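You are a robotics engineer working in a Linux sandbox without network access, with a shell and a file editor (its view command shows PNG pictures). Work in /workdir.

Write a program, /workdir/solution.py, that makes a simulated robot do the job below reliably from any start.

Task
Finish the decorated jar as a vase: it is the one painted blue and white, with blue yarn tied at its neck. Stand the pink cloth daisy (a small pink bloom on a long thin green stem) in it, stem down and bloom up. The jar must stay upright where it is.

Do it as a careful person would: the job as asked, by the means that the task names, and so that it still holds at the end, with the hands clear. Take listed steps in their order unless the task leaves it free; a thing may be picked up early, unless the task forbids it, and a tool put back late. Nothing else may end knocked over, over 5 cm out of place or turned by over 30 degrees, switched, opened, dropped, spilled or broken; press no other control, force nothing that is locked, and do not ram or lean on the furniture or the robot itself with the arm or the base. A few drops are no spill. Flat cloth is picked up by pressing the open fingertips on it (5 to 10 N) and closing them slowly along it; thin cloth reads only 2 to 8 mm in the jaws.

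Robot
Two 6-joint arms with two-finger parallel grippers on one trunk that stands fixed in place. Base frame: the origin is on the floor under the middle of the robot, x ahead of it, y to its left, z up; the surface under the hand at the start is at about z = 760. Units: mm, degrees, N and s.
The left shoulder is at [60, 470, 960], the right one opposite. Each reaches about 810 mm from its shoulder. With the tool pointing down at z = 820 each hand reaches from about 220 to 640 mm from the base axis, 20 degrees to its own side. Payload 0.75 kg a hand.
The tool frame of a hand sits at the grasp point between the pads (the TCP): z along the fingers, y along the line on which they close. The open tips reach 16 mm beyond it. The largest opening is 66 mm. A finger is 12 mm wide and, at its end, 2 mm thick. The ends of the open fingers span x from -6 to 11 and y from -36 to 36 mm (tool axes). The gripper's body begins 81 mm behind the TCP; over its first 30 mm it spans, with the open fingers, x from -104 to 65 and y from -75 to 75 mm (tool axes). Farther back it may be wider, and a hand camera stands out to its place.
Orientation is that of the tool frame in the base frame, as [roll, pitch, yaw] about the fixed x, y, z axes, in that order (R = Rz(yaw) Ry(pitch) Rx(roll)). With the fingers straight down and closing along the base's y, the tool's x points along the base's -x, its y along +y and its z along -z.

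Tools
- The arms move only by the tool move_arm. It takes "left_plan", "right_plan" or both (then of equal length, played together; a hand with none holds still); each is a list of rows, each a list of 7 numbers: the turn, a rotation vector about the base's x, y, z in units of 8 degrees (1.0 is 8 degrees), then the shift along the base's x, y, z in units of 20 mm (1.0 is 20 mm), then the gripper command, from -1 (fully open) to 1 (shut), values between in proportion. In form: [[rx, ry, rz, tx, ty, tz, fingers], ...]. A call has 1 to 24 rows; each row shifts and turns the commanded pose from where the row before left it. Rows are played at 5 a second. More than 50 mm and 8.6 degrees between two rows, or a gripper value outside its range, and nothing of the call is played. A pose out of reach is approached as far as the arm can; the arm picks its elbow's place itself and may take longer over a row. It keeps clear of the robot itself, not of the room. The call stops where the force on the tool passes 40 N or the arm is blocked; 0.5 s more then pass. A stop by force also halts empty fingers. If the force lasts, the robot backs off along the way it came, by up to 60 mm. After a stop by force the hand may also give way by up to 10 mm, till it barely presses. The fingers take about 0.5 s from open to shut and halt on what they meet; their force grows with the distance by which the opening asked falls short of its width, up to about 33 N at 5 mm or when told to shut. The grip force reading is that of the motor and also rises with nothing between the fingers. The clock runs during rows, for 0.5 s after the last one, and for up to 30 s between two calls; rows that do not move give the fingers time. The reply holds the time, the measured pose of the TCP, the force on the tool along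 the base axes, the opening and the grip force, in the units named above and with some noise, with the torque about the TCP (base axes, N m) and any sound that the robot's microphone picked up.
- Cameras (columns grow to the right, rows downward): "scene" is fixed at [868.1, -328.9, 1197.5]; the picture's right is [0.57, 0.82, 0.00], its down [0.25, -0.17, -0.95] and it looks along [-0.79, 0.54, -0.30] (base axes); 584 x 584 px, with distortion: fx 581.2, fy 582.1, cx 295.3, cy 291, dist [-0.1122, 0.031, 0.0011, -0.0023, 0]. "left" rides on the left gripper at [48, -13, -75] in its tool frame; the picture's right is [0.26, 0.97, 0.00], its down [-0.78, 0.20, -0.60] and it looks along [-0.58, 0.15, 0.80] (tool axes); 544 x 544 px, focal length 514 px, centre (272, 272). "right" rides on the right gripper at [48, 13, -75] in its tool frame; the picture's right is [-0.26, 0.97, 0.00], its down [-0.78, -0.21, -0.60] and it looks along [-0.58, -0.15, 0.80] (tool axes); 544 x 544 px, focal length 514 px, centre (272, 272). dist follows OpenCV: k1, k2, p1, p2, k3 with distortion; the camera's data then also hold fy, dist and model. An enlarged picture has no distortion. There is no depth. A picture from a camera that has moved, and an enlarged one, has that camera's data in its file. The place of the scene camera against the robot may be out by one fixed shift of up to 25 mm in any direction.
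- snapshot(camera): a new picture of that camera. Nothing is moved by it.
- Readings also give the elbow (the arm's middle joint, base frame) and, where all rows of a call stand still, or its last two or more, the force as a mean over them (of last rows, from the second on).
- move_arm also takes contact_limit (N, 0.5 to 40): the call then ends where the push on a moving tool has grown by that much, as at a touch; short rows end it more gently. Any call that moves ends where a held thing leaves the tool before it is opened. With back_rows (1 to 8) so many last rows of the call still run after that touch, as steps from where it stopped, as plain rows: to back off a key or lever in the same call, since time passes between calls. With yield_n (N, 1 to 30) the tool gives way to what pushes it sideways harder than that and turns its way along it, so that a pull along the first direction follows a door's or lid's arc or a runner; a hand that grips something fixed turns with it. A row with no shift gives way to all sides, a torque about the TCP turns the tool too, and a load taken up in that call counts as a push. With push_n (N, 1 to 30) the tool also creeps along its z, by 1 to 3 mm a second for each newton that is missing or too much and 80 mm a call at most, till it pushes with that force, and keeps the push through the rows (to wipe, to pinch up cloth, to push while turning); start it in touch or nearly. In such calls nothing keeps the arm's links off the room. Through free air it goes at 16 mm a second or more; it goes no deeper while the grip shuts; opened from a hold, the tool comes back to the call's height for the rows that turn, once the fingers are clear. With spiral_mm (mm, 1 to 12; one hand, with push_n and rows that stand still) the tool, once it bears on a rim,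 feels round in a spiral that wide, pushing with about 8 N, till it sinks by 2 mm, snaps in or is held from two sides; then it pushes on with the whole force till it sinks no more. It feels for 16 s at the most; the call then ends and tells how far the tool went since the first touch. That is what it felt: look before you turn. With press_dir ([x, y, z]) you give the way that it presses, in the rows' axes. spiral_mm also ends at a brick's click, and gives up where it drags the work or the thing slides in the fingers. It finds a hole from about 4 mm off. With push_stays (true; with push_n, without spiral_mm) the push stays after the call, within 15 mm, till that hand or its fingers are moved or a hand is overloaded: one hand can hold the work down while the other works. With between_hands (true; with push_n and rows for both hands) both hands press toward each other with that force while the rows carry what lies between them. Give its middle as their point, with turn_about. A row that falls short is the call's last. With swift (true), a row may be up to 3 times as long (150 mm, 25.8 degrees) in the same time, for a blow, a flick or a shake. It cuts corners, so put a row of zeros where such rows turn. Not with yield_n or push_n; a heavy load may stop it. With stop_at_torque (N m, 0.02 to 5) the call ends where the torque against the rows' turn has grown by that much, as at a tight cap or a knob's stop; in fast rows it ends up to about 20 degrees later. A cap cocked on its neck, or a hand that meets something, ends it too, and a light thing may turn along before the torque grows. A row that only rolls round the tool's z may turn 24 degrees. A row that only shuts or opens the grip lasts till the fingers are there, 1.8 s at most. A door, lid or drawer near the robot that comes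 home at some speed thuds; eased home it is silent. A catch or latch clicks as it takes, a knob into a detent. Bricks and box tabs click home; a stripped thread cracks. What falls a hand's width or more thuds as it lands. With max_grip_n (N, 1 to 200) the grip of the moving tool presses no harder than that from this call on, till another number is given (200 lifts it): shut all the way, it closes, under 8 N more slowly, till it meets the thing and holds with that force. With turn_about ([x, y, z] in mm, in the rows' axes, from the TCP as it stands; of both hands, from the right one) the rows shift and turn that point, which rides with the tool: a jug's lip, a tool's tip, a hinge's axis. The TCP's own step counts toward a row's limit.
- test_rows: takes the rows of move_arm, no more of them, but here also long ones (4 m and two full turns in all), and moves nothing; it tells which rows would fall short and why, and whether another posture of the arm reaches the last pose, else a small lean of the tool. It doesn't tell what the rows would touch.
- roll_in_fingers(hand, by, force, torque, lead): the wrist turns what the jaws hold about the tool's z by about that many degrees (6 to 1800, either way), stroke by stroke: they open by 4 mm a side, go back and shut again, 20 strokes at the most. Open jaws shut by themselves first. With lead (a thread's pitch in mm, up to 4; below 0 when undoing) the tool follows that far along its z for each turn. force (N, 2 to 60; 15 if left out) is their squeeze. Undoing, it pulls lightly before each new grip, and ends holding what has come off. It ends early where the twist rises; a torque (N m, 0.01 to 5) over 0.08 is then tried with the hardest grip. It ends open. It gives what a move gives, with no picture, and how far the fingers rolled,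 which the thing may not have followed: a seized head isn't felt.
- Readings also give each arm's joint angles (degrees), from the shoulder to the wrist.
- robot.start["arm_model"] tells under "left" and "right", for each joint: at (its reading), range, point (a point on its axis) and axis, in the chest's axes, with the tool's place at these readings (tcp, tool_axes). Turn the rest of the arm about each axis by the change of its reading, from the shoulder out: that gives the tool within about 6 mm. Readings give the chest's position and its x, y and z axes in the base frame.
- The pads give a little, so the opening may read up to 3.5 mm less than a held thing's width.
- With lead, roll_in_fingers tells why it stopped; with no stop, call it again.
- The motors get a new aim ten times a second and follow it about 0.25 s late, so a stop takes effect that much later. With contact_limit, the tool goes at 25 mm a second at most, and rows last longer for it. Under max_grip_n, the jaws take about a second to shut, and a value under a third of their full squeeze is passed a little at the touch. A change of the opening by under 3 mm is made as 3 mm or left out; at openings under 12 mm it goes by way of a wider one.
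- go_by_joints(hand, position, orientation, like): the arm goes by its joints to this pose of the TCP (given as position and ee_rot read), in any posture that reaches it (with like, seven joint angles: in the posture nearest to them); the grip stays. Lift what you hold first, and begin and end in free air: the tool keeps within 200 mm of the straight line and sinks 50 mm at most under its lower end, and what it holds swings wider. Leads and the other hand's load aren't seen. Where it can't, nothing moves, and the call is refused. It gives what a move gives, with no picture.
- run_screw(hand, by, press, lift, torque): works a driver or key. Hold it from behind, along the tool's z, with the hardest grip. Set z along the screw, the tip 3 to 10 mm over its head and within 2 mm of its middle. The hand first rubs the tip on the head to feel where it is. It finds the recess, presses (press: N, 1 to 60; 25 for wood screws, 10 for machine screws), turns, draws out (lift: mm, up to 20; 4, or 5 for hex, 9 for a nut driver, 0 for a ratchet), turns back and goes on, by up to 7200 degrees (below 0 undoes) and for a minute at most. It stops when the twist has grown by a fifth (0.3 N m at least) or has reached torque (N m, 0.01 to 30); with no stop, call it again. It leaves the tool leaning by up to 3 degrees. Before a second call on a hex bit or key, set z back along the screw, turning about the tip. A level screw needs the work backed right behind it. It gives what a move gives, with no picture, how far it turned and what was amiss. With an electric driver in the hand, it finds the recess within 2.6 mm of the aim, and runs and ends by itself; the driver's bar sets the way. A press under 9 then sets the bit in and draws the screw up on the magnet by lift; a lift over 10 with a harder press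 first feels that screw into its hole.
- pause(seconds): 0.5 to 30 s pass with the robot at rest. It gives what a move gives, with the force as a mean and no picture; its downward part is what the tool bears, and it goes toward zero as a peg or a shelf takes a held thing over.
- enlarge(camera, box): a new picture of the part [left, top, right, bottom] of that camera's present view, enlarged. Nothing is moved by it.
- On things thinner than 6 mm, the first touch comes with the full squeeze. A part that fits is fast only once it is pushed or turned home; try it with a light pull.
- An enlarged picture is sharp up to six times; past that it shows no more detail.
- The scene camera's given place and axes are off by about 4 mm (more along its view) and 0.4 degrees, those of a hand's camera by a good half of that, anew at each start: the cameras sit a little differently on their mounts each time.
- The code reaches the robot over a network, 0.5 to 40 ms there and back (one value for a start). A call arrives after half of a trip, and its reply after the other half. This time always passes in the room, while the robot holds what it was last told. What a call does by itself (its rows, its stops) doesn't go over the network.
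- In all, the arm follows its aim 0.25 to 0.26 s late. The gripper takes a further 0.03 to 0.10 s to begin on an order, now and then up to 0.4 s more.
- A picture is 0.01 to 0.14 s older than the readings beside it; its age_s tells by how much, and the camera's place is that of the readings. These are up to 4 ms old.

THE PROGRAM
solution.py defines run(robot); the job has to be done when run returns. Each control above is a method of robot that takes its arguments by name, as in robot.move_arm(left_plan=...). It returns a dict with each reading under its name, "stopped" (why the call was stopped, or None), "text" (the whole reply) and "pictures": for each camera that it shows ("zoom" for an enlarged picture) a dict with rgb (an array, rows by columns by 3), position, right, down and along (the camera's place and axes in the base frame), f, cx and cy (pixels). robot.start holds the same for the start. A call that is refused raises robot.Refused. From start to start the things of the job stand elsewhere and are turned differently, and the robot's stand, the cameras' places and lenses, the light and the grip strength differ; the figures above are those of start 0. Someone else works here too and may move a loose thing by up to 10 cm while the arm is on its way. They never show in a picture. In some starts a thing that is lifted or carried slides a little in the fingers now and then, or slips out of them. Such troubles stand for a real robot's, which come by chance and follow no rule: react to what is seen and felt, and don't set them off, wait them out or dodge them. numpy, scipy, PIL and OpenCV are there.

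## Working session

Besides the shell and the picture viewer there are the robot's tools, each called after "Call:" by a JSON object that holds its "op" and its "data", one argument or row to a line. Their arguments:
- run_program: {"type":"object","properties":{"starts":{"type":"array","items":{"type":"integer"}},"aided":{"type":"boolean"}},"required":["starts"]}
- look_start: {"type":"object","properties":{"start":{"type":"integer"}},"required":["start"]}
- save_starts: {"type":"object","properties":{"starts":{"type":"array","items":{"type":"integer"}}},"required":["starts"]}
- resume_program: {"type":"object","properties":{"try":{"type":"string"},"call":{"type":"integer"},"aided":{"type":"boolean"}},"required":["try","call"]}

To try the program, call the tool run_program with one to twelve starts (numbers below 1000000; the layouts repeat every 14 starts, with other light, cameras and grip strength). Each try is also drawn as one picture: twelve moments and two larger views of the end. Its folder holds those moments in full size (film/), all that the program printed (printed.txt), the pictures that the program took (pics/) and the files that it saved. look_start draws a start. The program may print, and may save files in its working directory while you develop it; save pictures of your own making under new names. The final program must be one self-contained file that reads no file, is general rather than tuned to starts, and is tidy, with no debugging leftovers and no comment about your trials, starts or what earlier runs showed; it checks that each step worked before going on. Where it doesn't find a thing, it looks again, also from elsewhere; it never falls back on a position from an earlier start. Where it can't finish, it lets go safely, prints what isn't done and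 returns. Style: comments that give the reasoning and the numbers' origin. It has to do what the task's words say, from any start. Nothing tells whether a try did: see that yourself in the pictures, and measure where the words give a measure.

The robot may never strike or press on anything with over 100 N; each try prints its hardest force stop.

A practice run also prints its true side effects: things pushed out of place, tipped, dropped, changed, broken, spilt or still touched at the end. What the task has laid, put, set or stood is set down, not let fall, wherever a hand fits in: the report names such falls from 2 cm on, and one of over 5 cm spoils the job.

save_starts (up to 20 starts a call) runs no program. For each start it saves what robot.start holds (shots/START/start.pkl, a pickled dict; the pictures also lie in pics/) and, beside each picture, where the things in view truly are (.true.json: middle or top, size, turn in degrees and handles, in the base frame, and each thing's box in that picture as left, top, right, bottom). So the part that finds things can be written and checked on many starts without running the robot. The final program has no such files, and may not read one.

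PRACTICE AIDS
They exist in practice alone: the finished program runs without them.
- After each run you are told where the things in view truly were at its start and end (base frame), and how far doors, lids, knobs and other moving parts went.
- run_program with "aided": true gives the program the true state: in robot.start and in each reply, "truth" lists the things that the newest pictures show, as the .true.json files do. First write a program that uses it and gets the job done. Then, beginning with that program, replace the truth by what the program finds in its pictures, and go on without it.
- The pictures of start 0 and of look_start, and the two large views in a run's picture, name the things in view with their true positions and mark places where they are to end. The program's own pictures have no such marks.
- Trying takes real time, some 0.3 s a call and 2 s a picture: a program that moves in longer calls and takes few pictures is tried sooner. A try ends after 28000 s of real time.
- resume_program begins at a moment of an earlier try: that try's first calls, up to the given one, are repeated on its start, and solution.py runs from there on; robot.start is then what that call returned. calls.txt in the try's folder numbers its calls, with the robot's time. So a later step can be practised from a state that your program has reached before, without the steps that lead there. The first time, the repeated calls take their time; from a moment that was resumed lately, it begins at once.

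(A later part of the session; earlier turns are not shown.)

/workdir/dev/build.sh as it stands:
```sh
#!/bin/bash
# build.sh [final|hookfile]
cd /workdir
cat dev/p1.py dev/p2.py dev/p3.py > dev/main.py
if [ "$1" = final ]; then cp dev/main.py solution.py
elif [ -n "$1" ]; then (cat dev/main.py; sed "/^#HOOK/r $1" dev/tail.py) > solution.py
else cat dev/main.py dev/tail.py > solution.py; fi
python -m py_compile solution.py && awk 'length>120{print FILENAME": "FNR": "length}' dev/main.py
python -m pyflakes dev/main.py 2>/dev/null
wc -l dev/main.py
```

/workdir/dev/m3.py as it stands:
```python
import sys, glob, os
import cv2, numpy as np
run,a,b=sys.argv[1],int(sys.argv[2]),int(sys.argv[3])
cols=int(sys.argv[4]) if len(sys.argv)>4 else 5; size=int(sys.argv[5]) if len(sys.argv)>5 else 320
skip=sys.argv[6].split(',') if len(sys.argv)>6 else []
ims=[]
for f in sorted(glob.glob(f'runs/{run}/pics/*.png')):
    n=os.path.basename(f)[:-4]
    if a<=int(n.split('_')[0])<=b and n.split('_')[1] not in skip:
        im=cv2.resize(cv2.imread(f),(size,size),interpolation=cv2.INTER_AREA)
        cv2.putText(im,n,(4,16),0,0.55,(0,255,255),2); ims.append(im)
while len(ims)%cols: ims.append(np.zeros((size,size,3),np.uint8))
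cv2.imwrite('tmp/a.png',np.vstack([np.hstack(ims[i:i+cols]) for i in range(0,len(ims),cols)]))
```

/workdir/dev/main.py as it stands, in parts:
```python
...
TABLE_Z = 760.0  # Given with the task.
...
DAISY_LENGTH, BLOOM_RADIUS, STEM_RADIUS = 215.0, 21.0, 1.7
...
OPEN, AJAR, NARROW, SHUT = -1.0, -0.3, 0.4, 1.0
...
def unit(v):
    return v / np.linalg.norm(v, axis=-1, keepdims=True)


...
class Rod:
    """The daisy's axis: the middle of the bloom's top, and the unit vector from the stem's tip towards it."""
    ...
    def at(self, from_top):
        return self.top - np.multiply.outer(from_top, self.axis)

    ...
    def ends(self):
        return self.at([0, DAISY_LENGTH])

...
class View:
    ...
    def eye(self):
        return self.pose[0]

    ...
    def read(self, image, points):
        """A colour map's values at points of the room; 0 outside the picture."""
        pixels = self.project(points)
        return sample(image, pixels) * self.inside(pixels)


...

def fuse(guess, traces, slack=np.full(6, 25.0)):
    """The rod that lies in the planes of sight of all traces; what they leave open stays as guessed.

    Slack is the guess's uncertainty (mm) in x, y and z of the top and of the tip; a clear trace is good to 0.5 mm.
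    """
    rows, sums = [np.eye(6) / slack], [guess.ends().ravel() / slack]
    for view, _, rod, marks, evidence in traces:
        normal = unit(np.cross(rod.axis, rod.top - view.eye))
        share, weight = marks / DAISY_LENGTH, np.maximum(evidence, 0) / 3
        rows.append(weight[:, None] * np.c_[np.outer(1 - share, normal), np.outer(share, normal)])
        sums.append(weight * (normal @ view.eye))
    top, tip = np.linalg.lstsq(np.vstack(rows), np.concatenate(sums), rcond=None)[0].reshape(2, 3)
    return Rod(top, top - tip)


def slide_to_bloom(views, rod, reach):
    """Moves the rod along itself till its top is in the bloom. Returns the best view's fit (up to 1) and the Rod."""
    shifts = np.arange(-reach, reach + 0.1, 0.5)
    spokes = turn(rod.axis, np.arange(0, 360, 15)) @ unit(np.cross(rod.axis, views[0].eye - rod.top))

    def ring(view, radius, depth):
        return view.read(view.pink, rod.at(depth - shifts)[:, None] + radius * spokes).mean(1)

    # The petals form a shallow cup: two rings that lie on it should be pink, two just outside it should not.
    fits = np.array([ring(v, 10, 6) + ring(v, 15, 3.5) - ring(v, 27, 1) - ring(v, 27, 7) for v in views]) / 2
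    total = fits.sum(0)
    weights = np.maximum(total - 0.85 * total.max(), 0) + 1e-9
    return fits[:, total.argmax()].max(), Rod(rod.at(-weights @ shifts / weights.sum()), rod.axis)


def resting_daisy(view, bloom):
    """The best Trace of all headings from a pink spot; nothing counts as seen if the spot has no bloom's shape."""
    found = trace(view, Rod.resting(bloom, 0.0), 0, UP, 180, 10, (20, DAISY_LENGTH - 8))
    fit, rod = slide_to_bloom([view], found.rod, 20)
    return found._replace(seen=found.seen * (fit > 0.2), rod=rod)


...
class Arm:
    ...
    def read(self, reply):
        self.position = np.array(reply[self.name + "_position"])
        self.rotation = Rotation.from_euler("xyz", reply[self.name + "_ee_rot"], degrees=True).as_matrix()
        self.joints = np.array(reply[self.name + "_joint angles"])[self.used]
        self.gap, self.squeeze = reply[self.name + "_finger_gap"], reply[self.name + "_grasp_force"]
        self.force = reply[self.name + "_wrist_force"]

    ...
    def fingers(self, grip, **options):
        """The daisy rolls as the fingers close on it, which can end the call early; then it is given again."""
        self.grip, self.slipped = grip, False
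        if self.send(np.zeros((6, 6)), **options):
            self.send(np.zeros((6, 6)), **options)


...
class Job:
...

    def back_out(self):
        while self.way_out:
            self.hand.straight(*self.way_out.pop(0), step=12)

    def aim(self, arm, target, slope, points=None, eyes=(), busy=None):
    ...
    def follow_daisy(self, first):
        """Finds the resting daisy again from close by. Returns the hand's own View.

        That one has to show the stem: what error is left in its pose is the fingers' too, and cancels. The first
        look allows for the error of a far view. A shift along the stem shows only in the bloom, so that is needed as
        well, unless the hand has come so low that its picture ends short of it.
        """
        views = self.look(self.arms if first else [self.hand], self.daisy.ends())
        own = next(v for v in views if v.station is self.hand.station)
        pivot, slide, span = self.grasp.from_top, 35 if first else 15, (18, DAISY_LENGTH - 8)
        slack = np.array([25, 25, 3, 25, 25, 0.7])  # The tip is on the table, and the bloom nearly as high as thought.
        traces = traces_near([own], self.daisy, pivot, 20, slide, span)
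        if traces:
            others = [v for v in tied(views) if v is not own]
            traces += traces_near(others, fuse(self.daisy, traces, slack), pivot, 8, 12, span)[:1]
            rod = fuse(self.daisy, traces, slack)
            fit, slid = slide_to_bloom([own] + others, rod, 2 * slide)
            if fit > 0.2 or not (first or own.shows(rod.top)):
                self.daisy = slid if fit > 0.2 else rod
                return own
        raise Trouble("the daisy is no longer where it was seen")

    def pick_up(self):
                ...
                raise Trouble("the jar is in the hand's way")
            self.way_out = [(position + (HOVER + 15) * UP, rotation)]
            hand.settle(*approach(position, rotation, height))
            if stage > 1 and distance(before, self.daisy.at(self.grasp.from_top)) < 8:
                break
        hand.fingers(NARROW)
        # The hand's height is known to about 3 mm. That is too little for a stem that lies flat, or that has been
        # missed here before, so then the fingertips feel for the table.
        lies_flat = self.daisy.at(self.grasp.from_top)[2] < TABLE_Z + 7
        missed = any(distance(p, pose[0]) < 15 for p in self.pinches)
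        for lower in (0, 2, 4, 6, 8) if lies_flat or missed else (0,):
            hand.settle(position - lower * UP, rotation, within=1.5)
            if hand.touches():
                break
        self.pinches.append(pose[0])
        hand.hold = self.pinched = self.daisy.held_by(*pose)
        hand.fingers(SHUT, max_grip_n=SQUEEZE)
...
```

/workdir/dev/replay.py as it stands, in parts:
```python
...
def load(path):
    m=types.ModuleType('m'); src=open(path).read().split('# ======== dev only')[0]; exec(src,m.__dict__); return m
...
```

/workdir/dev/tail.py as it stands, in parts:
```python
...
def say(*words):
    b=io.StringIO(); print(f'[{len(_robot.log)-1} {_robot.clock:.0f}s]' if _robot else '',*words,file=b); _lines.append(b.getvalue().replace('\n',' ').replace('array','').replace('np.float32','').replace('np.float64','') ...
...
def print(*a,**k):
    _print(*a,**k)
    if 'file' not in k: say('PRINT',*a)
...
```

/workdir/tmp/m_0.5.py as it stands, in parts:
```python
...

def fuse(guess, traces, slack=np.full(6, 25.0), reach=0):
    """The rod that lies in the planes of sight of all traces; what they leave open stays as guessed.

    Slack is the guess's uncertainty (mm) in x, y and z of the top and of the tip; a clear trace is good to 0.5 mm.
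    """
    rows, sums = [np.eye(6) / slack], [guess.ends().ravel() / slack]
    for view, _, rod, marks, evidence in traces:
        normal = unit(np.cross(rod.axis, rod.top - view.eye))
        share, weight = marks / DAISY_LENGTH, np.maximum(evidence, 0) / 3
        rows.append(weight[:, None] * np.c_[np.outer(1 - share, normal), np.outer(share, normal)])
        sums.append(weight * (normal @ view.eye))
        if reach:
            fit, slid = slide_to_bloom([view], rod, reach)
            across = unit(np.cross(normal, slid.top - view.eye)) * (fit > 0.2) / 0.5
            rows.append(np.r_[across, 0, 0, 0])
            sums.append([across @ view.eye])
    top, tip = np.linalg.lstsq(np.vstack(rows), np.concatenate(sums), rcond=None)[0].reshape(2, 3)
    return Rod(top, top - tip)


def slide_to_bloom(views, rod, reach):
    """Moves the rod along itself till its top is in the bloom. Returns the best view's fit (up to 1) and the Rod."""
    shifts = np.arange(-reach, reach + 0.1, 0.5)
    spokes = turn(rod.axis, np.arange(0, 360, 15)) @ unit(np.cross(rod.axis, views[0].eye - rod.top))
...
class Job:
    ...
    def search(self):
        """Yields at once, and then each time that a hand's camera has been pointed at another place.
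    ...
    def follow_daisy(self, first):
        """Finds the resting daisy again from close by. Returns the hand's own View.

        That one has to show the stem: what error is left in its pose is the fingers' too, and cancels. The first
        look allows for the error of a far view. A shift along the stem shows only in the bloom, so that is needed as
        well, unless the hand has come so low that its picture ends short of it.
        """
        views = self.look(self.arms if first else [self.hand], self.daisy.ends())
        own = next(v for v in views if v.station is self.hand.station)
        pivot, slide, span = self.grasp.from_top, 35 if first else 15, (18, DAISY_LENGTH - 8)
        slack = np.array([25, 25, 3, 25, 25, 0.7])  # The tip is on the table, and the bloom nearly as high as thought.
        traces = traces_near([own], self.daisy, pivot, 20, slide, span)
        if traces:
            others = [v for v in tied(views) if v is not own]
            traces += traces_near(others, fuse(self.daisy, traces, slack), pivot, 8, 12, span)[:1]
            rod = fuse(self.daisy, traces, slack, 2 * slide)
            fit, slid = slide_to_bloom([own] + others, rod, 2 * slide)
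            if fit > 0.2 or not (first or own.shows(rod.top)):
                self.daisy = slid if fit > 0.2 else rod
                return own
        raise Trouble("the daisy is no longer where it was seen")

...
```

```bash
cd /workdir && python3 dev/e_follow.py tmp/m_0.5.py "024_start14"; cut -c1-200 runs/024_start14/say.txt | head -40; python3 dev/m3.py 024_start14 0 40 5 380; python3 dev/e_follow.py tmp/m_0.5.py "start(12|26|40|54|68|82|96|110|124|138|152|166|180|194|208|222|306|320|334|712)\.pkl"
```

```text
024_start14 [16.2 16.8 14.4 15.2] old 11.8 moved [4.1 1.6 3.4] own slide 0.1
0 new [15.2] old [11.8] own slide [0.1]
new 15.16 0.0 old 11.76 0.0 own slide 0.11 0.0
[4 2s] look [('s', 173, ([ -0. ,  -0.2,  -0. ,   2.1,   5.1, -12.3])), ('l', 113, ([ 2.4,  1.5, -1.4,  0.8,  1.7,  2.7])), ('r', 172, ([ 2.4,  0.3,  0.1, -1.1, -2.2, -1.5]))] jar [403.  -68.1 760. ] 
[5 2s]     bloom 0.14 slid 10.6 
[5 2s]    resting scene 0 [[717.   58.5 930.4]  [859.8  56.8 769.7]] 
[6 2s]     bloom 0.0 slid 0.0 
[6 2s]    resting left 0 [[737.   52.8 922.5]  [688.6 -81.5 761.7]] 
[7 2s]     bloom 0.04 slid 3.7 
[7 2s]    resting right 0 [[723.9  63.6 925.2]  [840.1 146.5 764.4]] 
[8 2s]     bloom 0.13 slid -6.2 
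[8 2s]    resting scene 0 [[616.3 555.8 779. ]  [754.4 719.7 761.2]] 
[9 2s]     bloom 0.52 slid -7.9 
[9 2s]    resting scene 173 [[453.4 225.4 778.8]  [454.6  11.2 761. ]] 
[9 2s]     bloom 0.64 slid 3.4 
[9 2s]    resting left 56 [[452.9 220.8 779.8]  [450.7   6.6 762. ]] 
[9 2s] spot [[453.4 225.4 778.8]  [454.6  11.2 761. ]] 
[9 2s] plan (25, 'left', (32, -1, 5, 0), 340) cpu 0.3 
[10 10s] aim right True [ 42.4 -44.1 121.8   5.7  74.6 -23.7] 
[17 16s] look [('s', 374, ([ -0. ,  -0.1,   0.1,   1.9,   5.3, -14.2])), ('l', 108, ([ 1.7,  1.8, -1.8,  0.7, -0.4,  1. ])), ('r', 249, ([ 2. , -0.3, -0.1, -1.4,  0.9,  2. ]))] jar [405.1 -69.7 760. ]
[17 16s]     traces ['l'] [('l', 37, 58)] spread 0 
[17 16s]     traces ['s', 'r'] [('s', 182, 189), ('r', 105, 189)] spread 77 
[17 16s]     bloom 0.68 slid 2.5 
[17 16s]   lying moved [-0.3 -5.6  1.1] height [17.3  0.7] 
[19 20s]     settle left [-0.9  0.   0.5] calls 2 
[23 22s] look [('s', 374, ([ -0. ,  -0.1,   0.1,   2. ,   5.8, -14.3])), ('l', 103, ([ 1.7,  1.9, -1.9,  0.5, -0.6,  0.8]))] jar [406.5 -66.6 760. ] 
[23 22s]     traces ['l'] [('l', 47, 53)] spread 0 
[23 22s]     traces ['s'] [('s', 146, 189)] spread 0 
[23 22s]     bloom 0.14 slid 30.0 
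[23 22s]   lying moved [-18.1  14.6  -5.1] height [12.2  1.2] 
[27 27s]     settle left [-1.  -0.4 -2.5] calls 4 
[31 28s] look [('s', 374, ([ -0. ,  -0.1,   0.1,   2.4,   5.9, -14.2])), ('l', 95, ([ 1.5,  1.9, -2. , -0.4, -0.8,  0.4]))] jar [406.7 -66.7 760. ] 
[31 28s]     traces ['l'] [('l', 29, 44)] spread 0 
[31 28s]     traces ['s'] [('s', 155, 189)] spread 0 
[31 28s]     bloom 0.33 slid 29.4 
[31 28s]   lying moved [-4.3 44.7 -0.5] height [11.8  3. ] 
[33 31s]     settle left [0.  0.5 0.6] calls 2 
[34 33s] fingers 0.4 gap 20.1 at [431.  250.6 794. ] 
[38 37s]     settle left [ 1.8 -0.7  1.4] calls 4 
[39 40s] fingers 1.0 gap 0.0 at [431.1 250.4 777.4] 
[44 43s] look [('s', 374, ([ -0. ,  -0.1,   0.1,   2.4,   5.9, -14.2])), ('l', 0, ([ 1.5,  1.9, -2. , -0.4, -0.8,  0.4]))] jar [400.1 -66.3 760. ] 
[44 43s]     bloom 0.0 slid 0.0 
[50 44s] look [('s', 374, ([ -0. ,  -0.1,   0.1,   2.4,   5.9, -14.2])), ('r', 267, ([ 2. , -0.3, -0.1, -1.3,  1.2,  1.9]))] jar [404.1 -69.9 760. ] 
015_start82 [18.   5.7  3.7  3.2] old 3.0 moved [-0.1  0.2  0.2] own slide 0.3
016_start110 [18.5  3.6  3.4  3.8] old 1.0 moved [1.  0.5 2.7] own slide 0.4
016_start124 [17.   6.7  5.7  3.5] old 4.9 moved [-1.2 -1.1 -1.4] own slide 0.7
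016_start138 [17.3  4.8  2.6  3.4] old -0.6 moved [1.  0.6 3.9] own slide 0.3
016_start152 [17.5  6.6  3.8  3.8] old -0.5 moved [ 1.5 -0.5  4.2] own slide 1.7
016_start82 [18.   5.7  3.8  3.6] old 3.0 moved [-0.4  0.2  0.6] own slide 0.2
016_start96 [17.2 12.5  3.  -0.2] old 0.3 moved [ 0.1  0.3 -0.6] own slide -0.7
017_start110 [18.5  6.3  3.5  3.7] old 1.1 moved [0.6 0.2 2.6] own slide 0.0
017_start138 [17.3  3.8  2.3  3.6] old 0.3 moved [1.3 0.7 3.3] own slide 0.8
017_start166 [17.3  9.3  1.4 -0.2] old 17.5 moved [-15.   -8.1 -17.8] own slide 0.5
017_start180 [16.9  5.7  2.8  1.4] old 7.9 moved [-6.2 -3.1 -6.5] own slide 0.1
017_start194 [16.9  5.4  2.   2.3] old 2.2 moved [0.1 0.1 0.1] own slide -0.1
017_start208 [17.2  2.6 -1.9 -1.6] old 0.3 moved [-1.5 -0.4 -1.9] own slide -0.9
017_start222 [16.9  7.3  2.7 -0.5] old 4.2 moved [-3.7 -2.2 -4.7] own slide 0.6
020_start306 [16.9  6.2  2.7  1.7] old 1.8 moved [-0.2 -0.2 -0.1] own slide -0.0
021_start320 [17.5  5.3  0.6  0.6] old 0.3 moved [ 0.  -0.1  0.3] own slide 0.4
024_start26 [16.7  5.6  3.2  3.3] old 4.9 moved [-1.9 -0.8 -1.7] own slide -0.1
026_start334 [17.2 14.8  9.9  8.9] old 4.8 moved [3.8 1.8 4.1] own slide 2.0
053_start712 [16.9  6.   3.7  2.5] old 5.8 moved [-2.9 -1.6 -3.3] own slide 0.3
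12 new [-1.6 -0.5 -0.2 -0.2  0.6  1.4  1.7  2.3  2.5  3.2  3.3  3.4  3.5  3.6  3.6  3.7  3.8  3.8  8.9] old [-0.6 -0.5  0.3  0.3  0.3  0.3  1.   1.1  1.8  2.2  3.   3.   4.2  4.8  4.9  4.9  5.8  7.9 17.5] own slide [-0.9 -0.7 -0.1 -0.1 -0.   0.   0.1  0.2  0.3  0.3  0.3  0.4  0.4  0.5  0.6  0.7  0.8  1.7  2. ]Traceback (most recent call last):
  File "/workdir/dev/e_follow.py", line 30, in <module>
    a=np.vstack(allh); print('new',a[:,0].mean().round(2),a[:,0].std().round(2),'old',a[:,1].mean().round(2),a[:,1].std().round(2),'own slide',a[:,2].mean().round(2),a[:,2].std().round(2))
    return _nx.concatenate(arrs, 0, dtype=dtype, casting=casting)
           ~~~~~~~~~~~~~~~^^^^^^^^^^^^^^^^^^^^^^^^^^^^^^^^^^^^^^^
ValueError: need at least one array to concatenate
```

View /workdir/tmp/a.png

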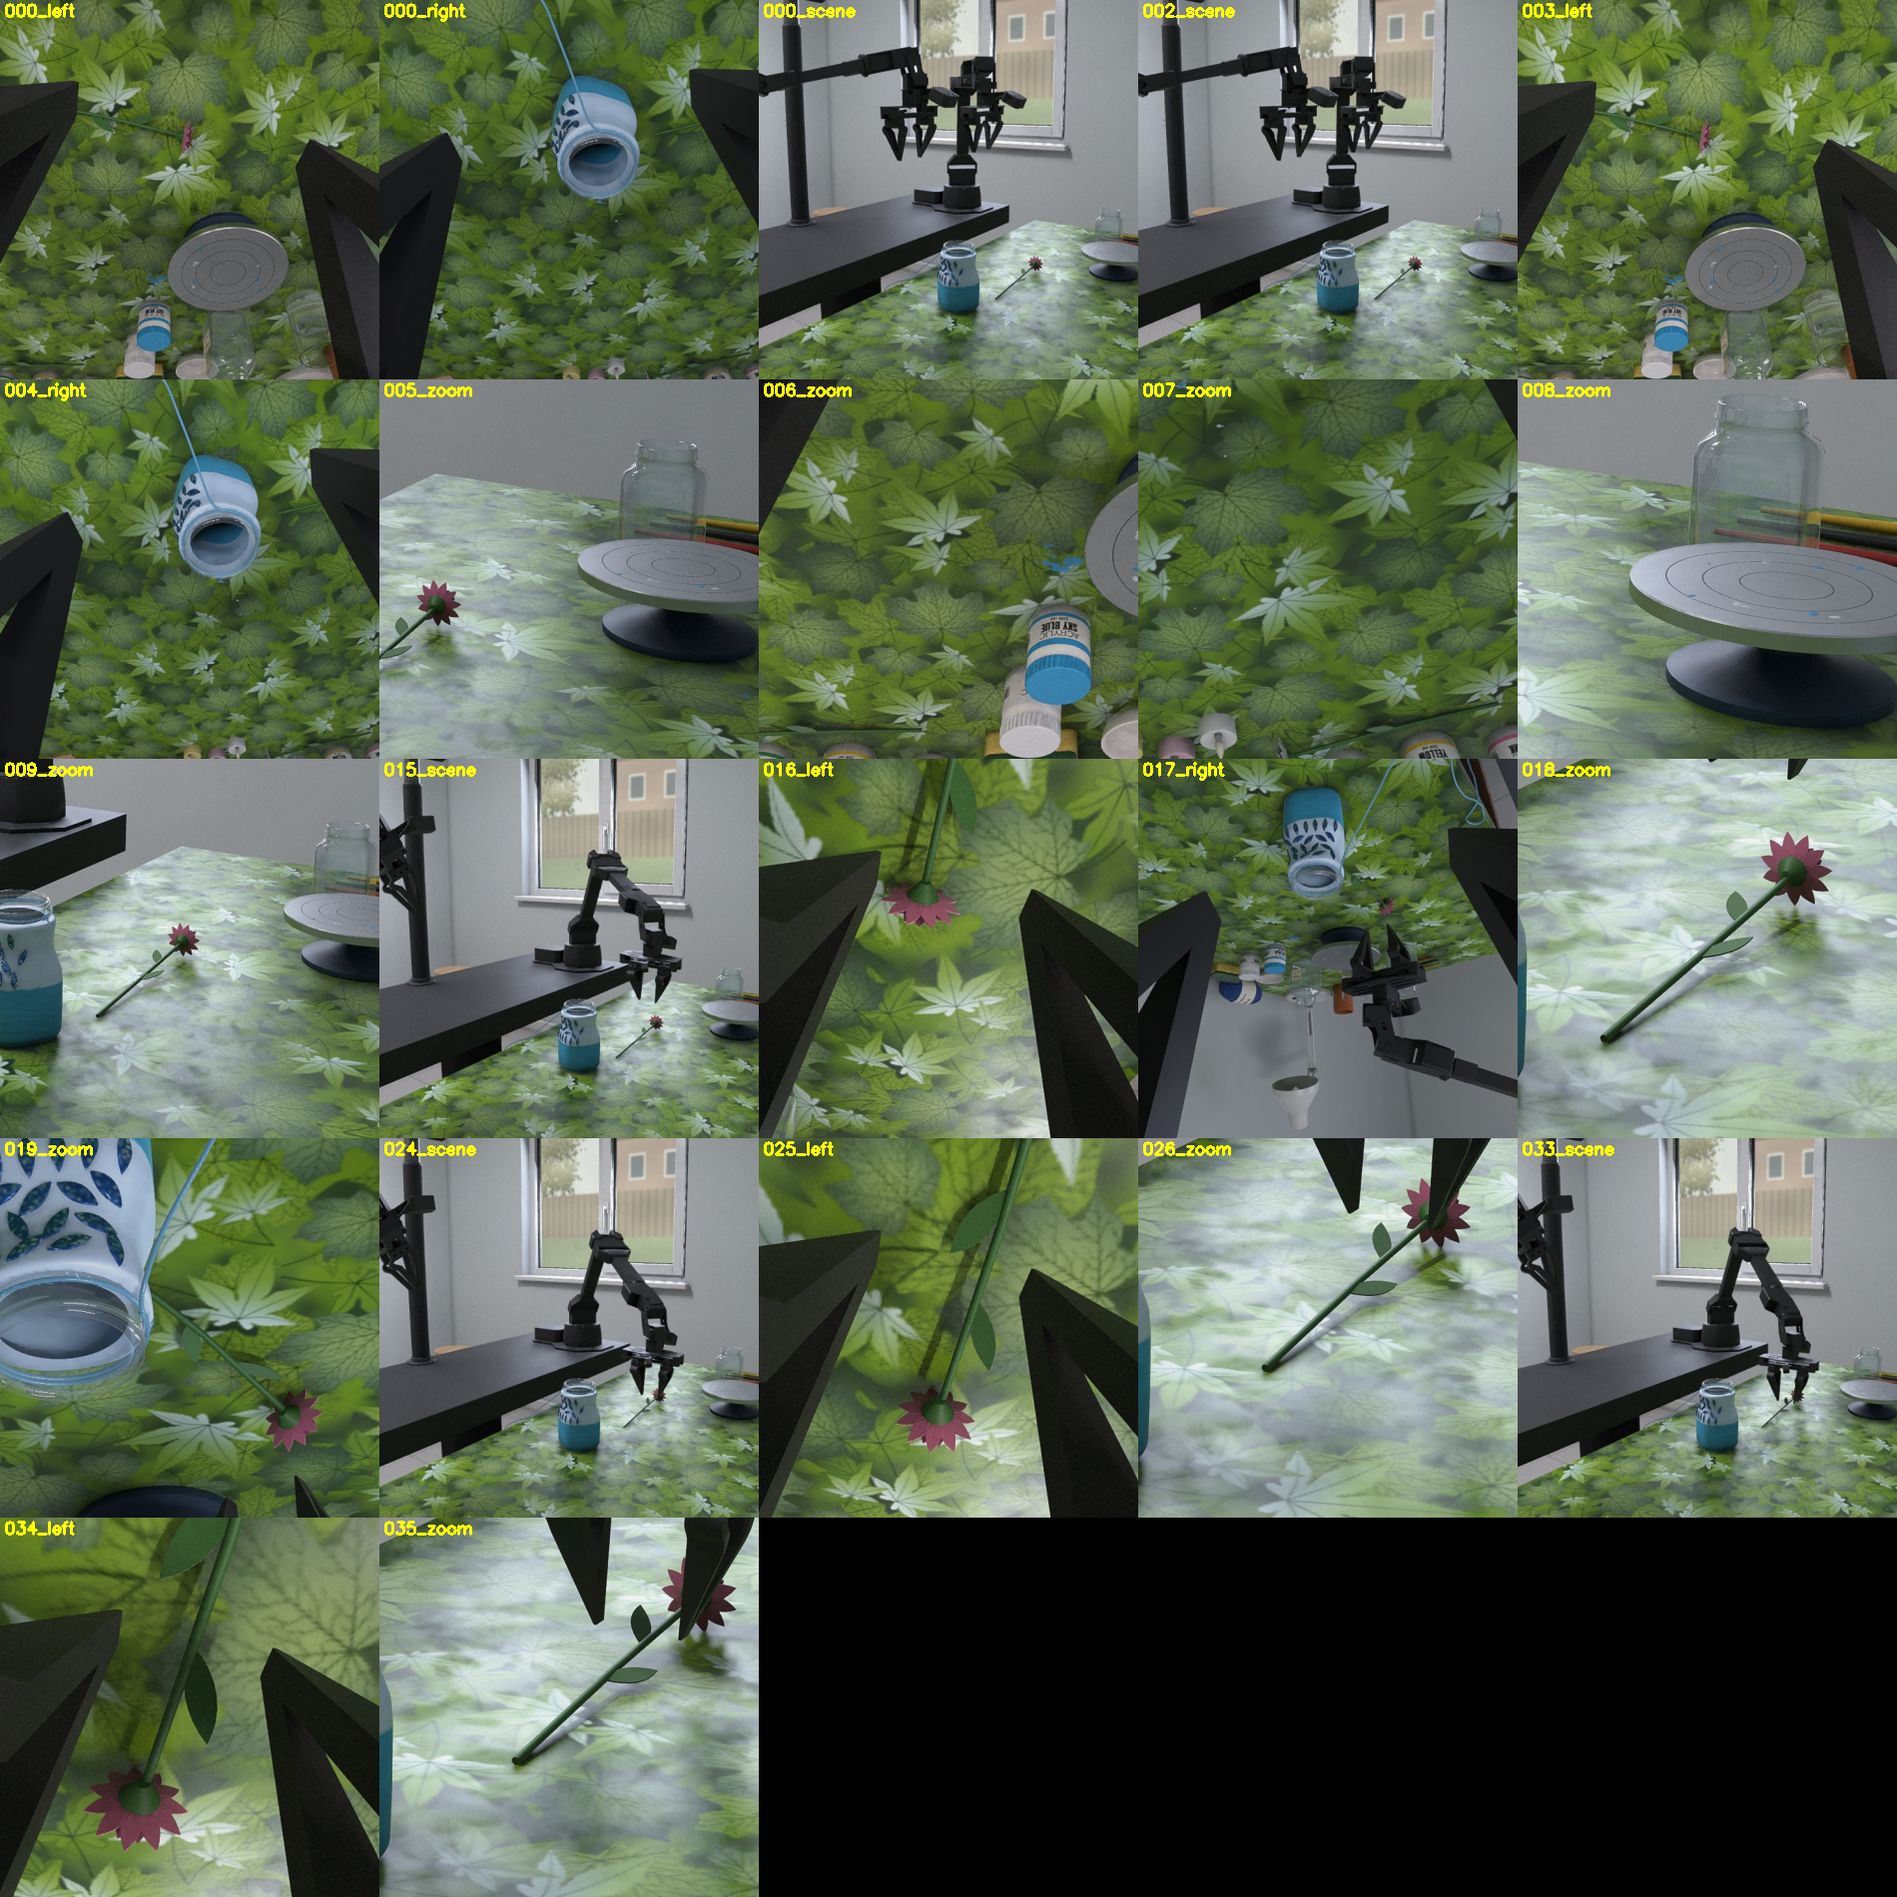

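```bash
cd /workdir && cp dev/p1.py dev/p1_v4.bak && python3 - <<'EOF'
s=open('dev/p1.py').read()
a=s.index("def fuse("); b=s.index("def slide_to_bloom"); c=s.index("def resting_daisy")
fuse='''def fuse(guess, traces, slack=np.full(6, 25.0), reach=0):
    """The rod that lies in the planes of sight of all traces; what they leave open stays as guessed.

    Slack is the guess's uncertainty (mm) in x, y and z of the top and of the tip; a clear trace is good to 0.5 mm.
    With a reach, the bloom is sought that far along each trace and its line of sight counts as much. Cameras that
    all look along a lying stem share one plane of sight, and only those lines tell its height.
    """
    rows, sums = [np.eye(6) / slack], [guess.ends().ravel() / slack]
    for view, _, rod, marks, evidence in traces:
        normal = unit(np.cross(rod.axis, rod.top - view.eye))
        share, weight = marks / DAISY_LENGTH, np.maximum(evidence, 0) / 3
        rows.append(weight[:, None] * np.c_[np.outer(1 - share, normal), np.outer(share, normal)])
        sums.append(weight * (normal @ view.eye))
        fit, slid = slide_to_bloom([view], rod, reach) if reach else (0, rod)
        if fit > 0.2:
            across = unit(np.cross(normal, slid.top - view.eye)) / 0.5
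            rows.append(np.r_[across, 0, 0, 0])
            sums.append([across @ view.eye])
    top, tip = np.linalg.lstsq(np.vstack(rows), np.concatenate(sums), rcond=None)[0].reshape(2, 3)
    return Rod(top, top - tip)


'''
s=s[:a]+s[b:c]+fuse+s[c:]
open('dev/p1.py','w').write(s)
s=open('dev/p3.py').read()
s=s.replace("            rod = fuse(self.daisy, traces, slack)\n","            rod = fuse(self.daisy, traces, slack, 2 * slide)\n")
s=s.replace('''    def back_out(self):
''','''    def back_out(self):
        if self.hand.grip == NARROW:  # A grasp was broken off; the fingers may have the bloom and would lift it.
            self.hand.fingers(AJAR)
''')
s=s.replace("lies_flat = self.daisy.at(self.grasp.from_top)[2] < TABLE_Z + 7","lies_flat = self.daisy.at(self.grasp.from_top)[2] < TABLE_Z + 10")
open('dev/p3.py','w').write(s)
EOF
dev/build.sh; python3 dev/e_follow.py dev/main.py | tail -1
```

```text
1480 dev/main.py
new 16.63 1.75 old 15.93 2.16 own slide -0.0 0.7
```

Call:
{"op": "run_program", "data": {
  "starts": [719,33,733,747,761,775,726,740,754,768,782,796]
}}

```text
start 719: the program ran to its end; ended at 72 s after 77 calls; force stops 0; side effects: none; picture: runs/054_start719/film.png
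truly, at the start (base frame, mm): cloth daisy middle [377.0, 164.0, 781.0], turned -150.0 degrees; leaf-patterned jar middle [488.0, -59.0, 827.0], turned -97.0 degrees; length of yarn middle [396.0, 74.0, 752.0]; banding wheel head middle [630.0, 320.0, 814.0], turned to -0.0 degrees (shut 0.0, open 360.0); banding wheel middle [630.0, 320.0, 781.0], turned -90.0 degrees; square glass jar middle [565.0, 495.0, 822.0], turned -90.0 degrees
truly, at the end (base frame, mm): cloth daisy middle [489.0, -58.0, 869.0], turned -71.0 degrees; leaf-patterned jar middle [488.0, -59.0, 827.0], turned -97.0 degrees; length of yarn middle [396.0, 74.0, 752.0]; banding wheel head middle [630.0, 320.0, 814.0], turned to -0.0 degrees (shut 0.0, open 360.0); banding wheel middle [630.0, 320.0, 781.0], turned -90.0 degrees
truly, parts that move: banding wheel head turns from 0 (shut) to 360 (open) degrees: -0 at the start, -0 to -0 on the way, -0 at the end
The daisy stands in the jar.
cpu 10

start 33: the program ran to its end; ended at 84 s after 99 calls; force stops 0; side effects: none; picture: runs/054_start33/film.png
truly, at the start (base frame, mm): cloth daisy middle [377.0, 164.0, 781.0], turned -150.0 degrees; leaf-patterned jar middle [488.0, -59.0, 827.0], turned -97.0 degrees; length of yarn middle [396.0, 74.0, 752.0]; banding wheel head middle [630.0, 320.0, 814.0], turned to -0.0 degrees (shut 0.0, open 360.0)
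truly, at the end (base frame, mm): cloth daisy middle [483.0, -60.0, 868.0], turned -69.0 degrees; leaf-patterned jar middle [488.0, -59.0, 827.0], turned -97.0 degrees; length of yarn middle [396.0, 74.0, 752.0]; banding wheel head middle [630.0, 320.0, 814.0], turned to -0.0 degrees (shut 0.0, open 360.0)
truly, parts that move: banding wheel head turns from 0 (shut) to 360 (open) degrees: -0 at the start, -0 to -0 on the way, -0 at the end
The daisy stands in the jar.
cpu 12

start 733: the program ran to its end; ended at 71 s after 77 calls; force stops 0; side effects: none; picture: runs/054_start733/film.png
truly, at the start (base frame, mm): cloth daisy middle [377.0, 164.0, 781.0], turned -150.0 degrees; leaf-patterned jar middle [488.0, -59.0, 827.0], turned -97.0 degrees; length of yarn middle [396.0, 74.0, 752.0]; banding wheel head middle [630.0, 320.0, 814.0], turned to -0.0 degrees (shut 0.0, open 360.0)
truly, at the end (base frame, mm): cloth daisy middle [487.0, -59.0, 868.0], turned -65.0 degrees; leaf-patterned jar middle [488.0, -59.0, 827.0], turned -97.0 degrees; length of yarn middle [396.0, 74.0, 752.0]; banding wheel head middle [630.0, 320.0, 814.0], turned to -0.0 degrees (shut 0.0, open 360.0); banding wheel middle [630.0, 320.0, 781.0], turned -90.0 degrees
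truly, parts that move: banding wheel head turns from 0 (shut) to 360 (open) degrees: -0 at the start, -0 to -0 on the way, -0 at the end
The daisy stands in the jar.
cpu 7

start 747: the program ran to its end; ended at 70 s after 79 calls; force stops 0; side effects: none; picture: runs/054_start747/film.png
truly, at the start (base frame, mm): cloth daisy middle [377.0, 164.0, 781.0], turned -150.0 degrees; leaf-patterned jar middle [488.0, -59.0, 827.0], turned -97.0 degrees; length of yarn middle [396.0, 74.0, 752.0]
truly, at the end (base frame, mm): cloth daisy middle [489.0, -58.0, 869.0], turned -80.0 degrees; leaf-patterned jar middle [488.0, -59.0, 827.0], turned -97.0 degrees; length of yarn middle [396.0, 74.0, 752.0]; banding wheel head middle [630.0, 320.0, 814.0], turned to -0.0 degrees (shut 0.0, open 360.0)
truly, parts that move: banding wheel head turns from 0 (shut) to 360 (open) degrees: -0 at the start, -0 to -0 on the way, -0 at the end
The daisy stands in the jar.
cpu 7

start 761: the program ran to its end; ended at 73 s after 86 calls; force stops 0; side effects: none; picture: runs/054_start761/film.png
truly, at the start (base frame, mm): cloth daisy middle [377.0, 164.0, 781.0], turned -150.0 degrees; leaf-patterned jar middle [488.0, -59.0, 827.0], turned -97.0 degrees; length of yarn middle [396.0, 74.0, 752.0]
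truly, at the end (base frame, mm): cloth daisy middle [489.0, -59.0, 869.0], turned -85.0 degrees; leaf-patterned jar middle [488.0, -59.0, 827.0], turned -97.0 degrees; length of yarn middle [396.0, 74.0, 752.0]; banding wheel head middle [630.0, 320.0, 814.0], turned to -0.0 degrees (shut 0.0, open 360.0)
truly, parts that move: banding wheel head turns from 0 (shut) to 360 (open) degrees: -0 at the start, -0 to -0 on the way, -0 at the end
The daisy stands in the jar.
cpu 10

start 775: the program ran to its end; ended at 68 s after 79 calls; force stops 0; side effects: none; picture: runs/054_start775/film.png
truly, at the start (base frame, mm): cloth daisy middle [377.0, 164.0, 781.0], turned -150.0 degrees; leaf-patterned jar middle [488.0, -59.0, 827.0], turned -97.0 degrees; length of yarn middle [396.0, 74.0, 752.0]; banding wheel head middle [630.0, 320.0, 814.0], turned to -0.0 degrees (shut 0.0, open 360.0); banding wheel middle [630.0, 320.0, 781.0], turned -90.0 degrees; square glass jar middle [565.0, 495.0, 822.0], turned -90.0 degrees
truly, at the end (base frame, mm): cloth daisy middle [485.0, -60.0, 868.0], turned -68.0 degrees; leaf-patterned jar middle [488.0, -59.0, 827.0], turned -97.0 degrees; length of yarn middle [396.0, 74.0, 752.0]; banding wheel head middle [630.0, 320.0, 814.0], turned to -0.0 degrees (shut 0.0, open 360.0); banding wheel middle [630.0, 320.0, 781.0], turned -90.0 degrees
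truly, parts that move: banding wheel head turns from 0 (shut) to 360 (open) degrees: -0 at the start, -0 to -0 on the way, -0 at the end
The daisy stands in the jar.
cpu 8

start 726: the program ran to its end; ended at 79 s after 87 calls; force stops 0; side effects: none; picture: runs/054_start726/film.png
truly, at the start (base frame, mm): cloth daisy middle [361.0, 141.0, 775.0], turned -168.0 degrees; leaf-patterned jar middle [468.0, -87.0, 827.0], turned -109.0 degrees; length of yarn middle [401.0, 55.0, 732.0]
truly, at the end (base frame, mm): cloth daisy middle [472.0, -85.0, 868.0], turned -80.0 degrees; leaf-patterned jar middle [468.0, -87.0, 827.0], turned -109.0 degrees; length of yarn middle [401.0, 54.0, 732.0]; banding wheel head middle [680.0, 270.0, 814.0], turned to -0.0 degrees (shut 0.0, open 360.0); banding wheel middle [680.0, 270.0, 781.0], turned -90.0 degrees
truly, parts that move: banding wheel head turns from 0 (shut) to 360 (open) degrees: -0 at the start, -0 to -0 on the way, -0 at the end
The daisy stands in the jar.
cpu 8

start 740: the program ran to its end; ended at 90 s after 99 calls; force stops 0; side effects: none; picture: runs/054_start740/film.png
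truly, at the start (base frame, mm): cloth daisy middle [361.0, 141.0, 775.0], turned -168.0 degrees; leaf-patterned jar middle [468.0, -86.0, 827.0], turned -109.0 degrees; length of yarn middle [401.0, 55.0, 732.0]
truly, at the end (base frame, mm): cloth daisy middle [469.0, -85.0, 868.0], turned -74.0 degrees; leaf-patterned jar middle [468.0, -86.0, 827.0], turned -109.0 degrees; banding wheel head middle [680.0, 270.0, 814.0], turned to -0.0 degrees (shut 0.0, open 360.0); square glass jar middle [615.0, 445.0, 822.0], turned -90.0 degrees
truly, parts that move: banding wheel head turns from 0 (shut) to 360 (open) degrees: -0 at the start, -0 to -0 on the way, -0 at the end
The daisy stands in the jar.
cpu 11

start 754: the program ran to its end; ended at 78 s after 87 calls; force stops 0; side effects: none; picture: runs/054_start754/film.png
truly, at the start (base frame, mm): cloth daisy middle [361.0, 141.0, 775.0], turned -168.0 degrees; leaf-patterned jar middle [468.0, -87.0, 827.0], turned -109.0 degrees; length of yarn middle [401.0, 55.0, 732.0]
truly, at the end (base frame, mm): cloth daisy middle [464.0, -87.0, 868.0], turned -78.0 degrees; leaf-patterned jar middle [468.0, -87.0, 827.0], turned -109.0 degrees; length of yarn middle [400.0, 54.0, 732.0]; banding wheel head middle [680.0, 270.0, 814.0], turned to -0.0 degrees (shut 0.0, open 360.0); banding wheel middle [680.0, 270.0, 781.0], turned -90.0 degrees
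truly, parts that move: banding wheel head turns from 0 (shut) to 360 (open) degrees: -0 at the start, -0 to -0 on the way, -0 at the end
The daisy stands in the jar.
cpu 8

start 768: the program ran to its end; ended at 128 s after 143 calls; force stops 0; side effects: none; picture: runs/054_start768/film.png
truly, at the start (base frame, mm): cloth daisy middle [361.0, 141.0, 775.0], turned -168.0 degrees; leaf-patterned jar middle [468.0, -87.0, 827.0], turned -109.0 degrees; length of yarn middle [401.0, 55.0, 732.0]
truly, at the end (base frame, mm): cloth daisy middle [479.0, -67.0, 860.0], turned 62.0 degrees; leaf-patterned jar middle [468.0, -87.0, 827.0], turned -109.0 degrees; length of yarn middle [401.0, 55.0, 732.0]
truly, parts that move: banding wheel head turns from 0 (shut) to 360 (open) degrees: -0 at the start, -0 to -0 on the way, -0 at the end
Trouble: the left arm stopped in row 5 (left hand): the held thing left the tool; the commanded pose is now the measured one
Trouble: the daisy has left the fingers
The daisy stands in the jar.
cpu 15

start 782: the program ran to its end; ended at 71 s after 75 calls; force stops 0; side effects: none; picture: runs/054_start782/film.png
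truly, at the start (base frame, mm): cloth daisy middle [361.0, 141.0, 775.0], turned -168.0 degrees; leaf-patterned jar middle [468.0, -86.0, 827.0], turned -109.0 degrees; length of yarn middle [401.0, 55.0, 732.0]
truly, at the end (base frame, mm): cloth daisy middle [463.0, -88.0, 868.0], turned -68.0 degrees; leaf-patterned jar middle [468.0, -86.0, 827.0], turned -109.0 degrees; length of yarn middle [401.0, 55.0, 732.0]; banding wheel head middle [680.0, 270.0, 814.0], turned to -0.0 degrees (shut 0.0, open 360.0)
truly, parts that move: banding wheel head turns from 0 (shut) to 360 (open) degrees: -0 at the start, -0 to -0 on the way, -0 at the end
The daisy stands in the jar.
cpu 8

start 796: the program ran to its end; ended at 71 s after 80 calls; force stops 0; side effects: none; picture: runs/054_start796/film.png
truly, at the start (base frame, mm): cloth daisy middle [361.0, 141.0, 775.0], turned -168.0 degrees; leaf-patterned jar middle [468.0, -86.0, 827.0], turned -109.0 degrees; length of yarn middle [401.0, 55.0, 732.0]
truly, at the end (base frame, mm): cloth daisy middle [464.0, -88.0, 868.0], turned -75.0 degrees; leaf-patterned jar middle [468.0, -86.0, 827.0], turned -109.0 degrees; length of yarn middle [401.0, 55.0, 732.0]; banding wheel head middle [680.0, 270.0, 814.0], turned to -0.0 degrees (shut 0.0, open 360.0); banding wheel middle [680.0, 270.0, 781.0], turned -90.0 degrees
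truly, parts that move: banding wheel head turns from 0 (shut) to 360 (open) degrees: -0 at the start, -0 to -0 on the way, -0 at the end
The daisy stands in the jar.
cpu 7
```

```bash
cd /workdir && cat > dev/audit.py <<'EOF'
import glob,re,sys,numpy as np,pickle
n=0
for f in sorted(glob.glob('runs/*/say.txt')):
    run=int(f[5:8]); st=int(re.search(r'start(\d+)',f).group(1))
    if run<int(sys.argv[1]): continue
    n+=1; flags=[]; h=None; first=True; jars=[]; thor=0; L=open(f).read().split('\n')
    for i,l in enumerate(L):
        k=re.search(r'height \[\s*([-\d.]+)',l)
        if k: h=float(k.group(1))
        k=re.search(r'fingers 0.4 gap ([\d.]+)',l)
        if k:
            first=True
            if abs(float(k.group(1))-20)>0.6: flags.append('narrow '+k.group(1))
            if abs(h-16.8)>4 and not (st%14==12 and h<7): flags.append(f'height {h}')
        if 'held tip' in l:
            sw=int(re.search(r'swing (\d+)',l).group(1)); rg=int(re.search(r'rimgap (-?\d+)',l).group(1))
            b=re.search(r'bloom ([-\d.]+) slid ([-\d.]+)',L[i-1]); 
            if first:
                if sw>12: flags.append(f'swing {sw}')
                if abs(float(b.group(2)))>7: flags.append('slid '+b.group(2))
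                if float(b.group(1))<0.25: flags.append('bloomfit '+b.group(1))
            if rg<12 and not any(x.startswith('rim') for x in flags): flags.append(f'rimgap {rg}')
            first=False; thor+=1
        if 'PRINT Trouble' in l: flags.append(l.split('Trouble: ')[1][:40])
        if 'SOUND' in l: flags.append('sound '+l.split('SOUND')[1][:50])
        if 'stands False' in l: flags.append('standsFalse')
        if 'settle left' in l:
            v=np.array(re.search(r'left \[(.*?)\]',l).group(1).split(),float)
            if np.linalg.norm(v)>7.5: flags.append(f'settle {v}')
    if thor>6: flags.append(f'measures {thor}')
    log=pickle.load(open(f[:-7]+'log.pkl','rb'))
    fz=[(o[a+'_wrist_force'][2],t) for nm,kw,o,t in log if nm=='move_arm' for a in('left','right') if a+'_plan' in kw and t in('pick_up','stand_in_jar')]
    if max(fz)[0]>14: flags.append('force %.0f %s'%max(fz))
    if flags: print(f[5:-8],'L%d'%(st%14),'; '.join(flags))
print(n,'runs')
EOF
python3 dev/audit.py 50 | grep -v "^051"
```

```text
050_start552 L6 bloomfit 0.0
050_start566 L6 the daisy is no longer where it was seen
050_start622 L6 the left arm stopped in row 6 (left hand; the daisy has left the fingers ; standsFalse; no hand can take the daisy where it lies; standsFalse; no hand can take the daisy where it lies; standsFalse; no hand can take the daisy where it lies; standsFalse; no hand can take the daisy where it lies; standsFalse; no hand can take the daisy where it lies
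052_start700 L0 the daisy is no longer where it was seen
052_start702 L2 the daisy is no longer where it was seen; slid 10.6
052_start707 L7 bloomfit 0.0
052_start710 L10 slid 7.8
052_start711 L11 slid -7.6
053_start712 L12 slid -9.7
053_start714 L0 slid 10.8
053_start715 L1 the daisy is no longer where it was seen; slid 9.6
053_start718 L4 slid -7.3
053_start719 L5 narrow 22.3; height 5.7; the left arm does not get to its place ; the daisy is no longer where it was seen; height 7.1; swing 19; slid -8.2; force 22 pick_up
054_start726 L12 slid -8.2; force 15 pick_up
054_start740 L12 slid -11.8; force 14 pick_up
054_start747 L5 bloomfit 0.0
054_start754 L12 force 15 pick_up
054_start761 L5 bloomfit 0.0
054_start768 L12 height 9.1; the left arm stopped in row 5 (left hand; the daisy has left the fingers ; standsFalse
054_start782 L12 slid -9.8; force 15 pick_up
054_start796 L12 slid -8.3
60 runs
```

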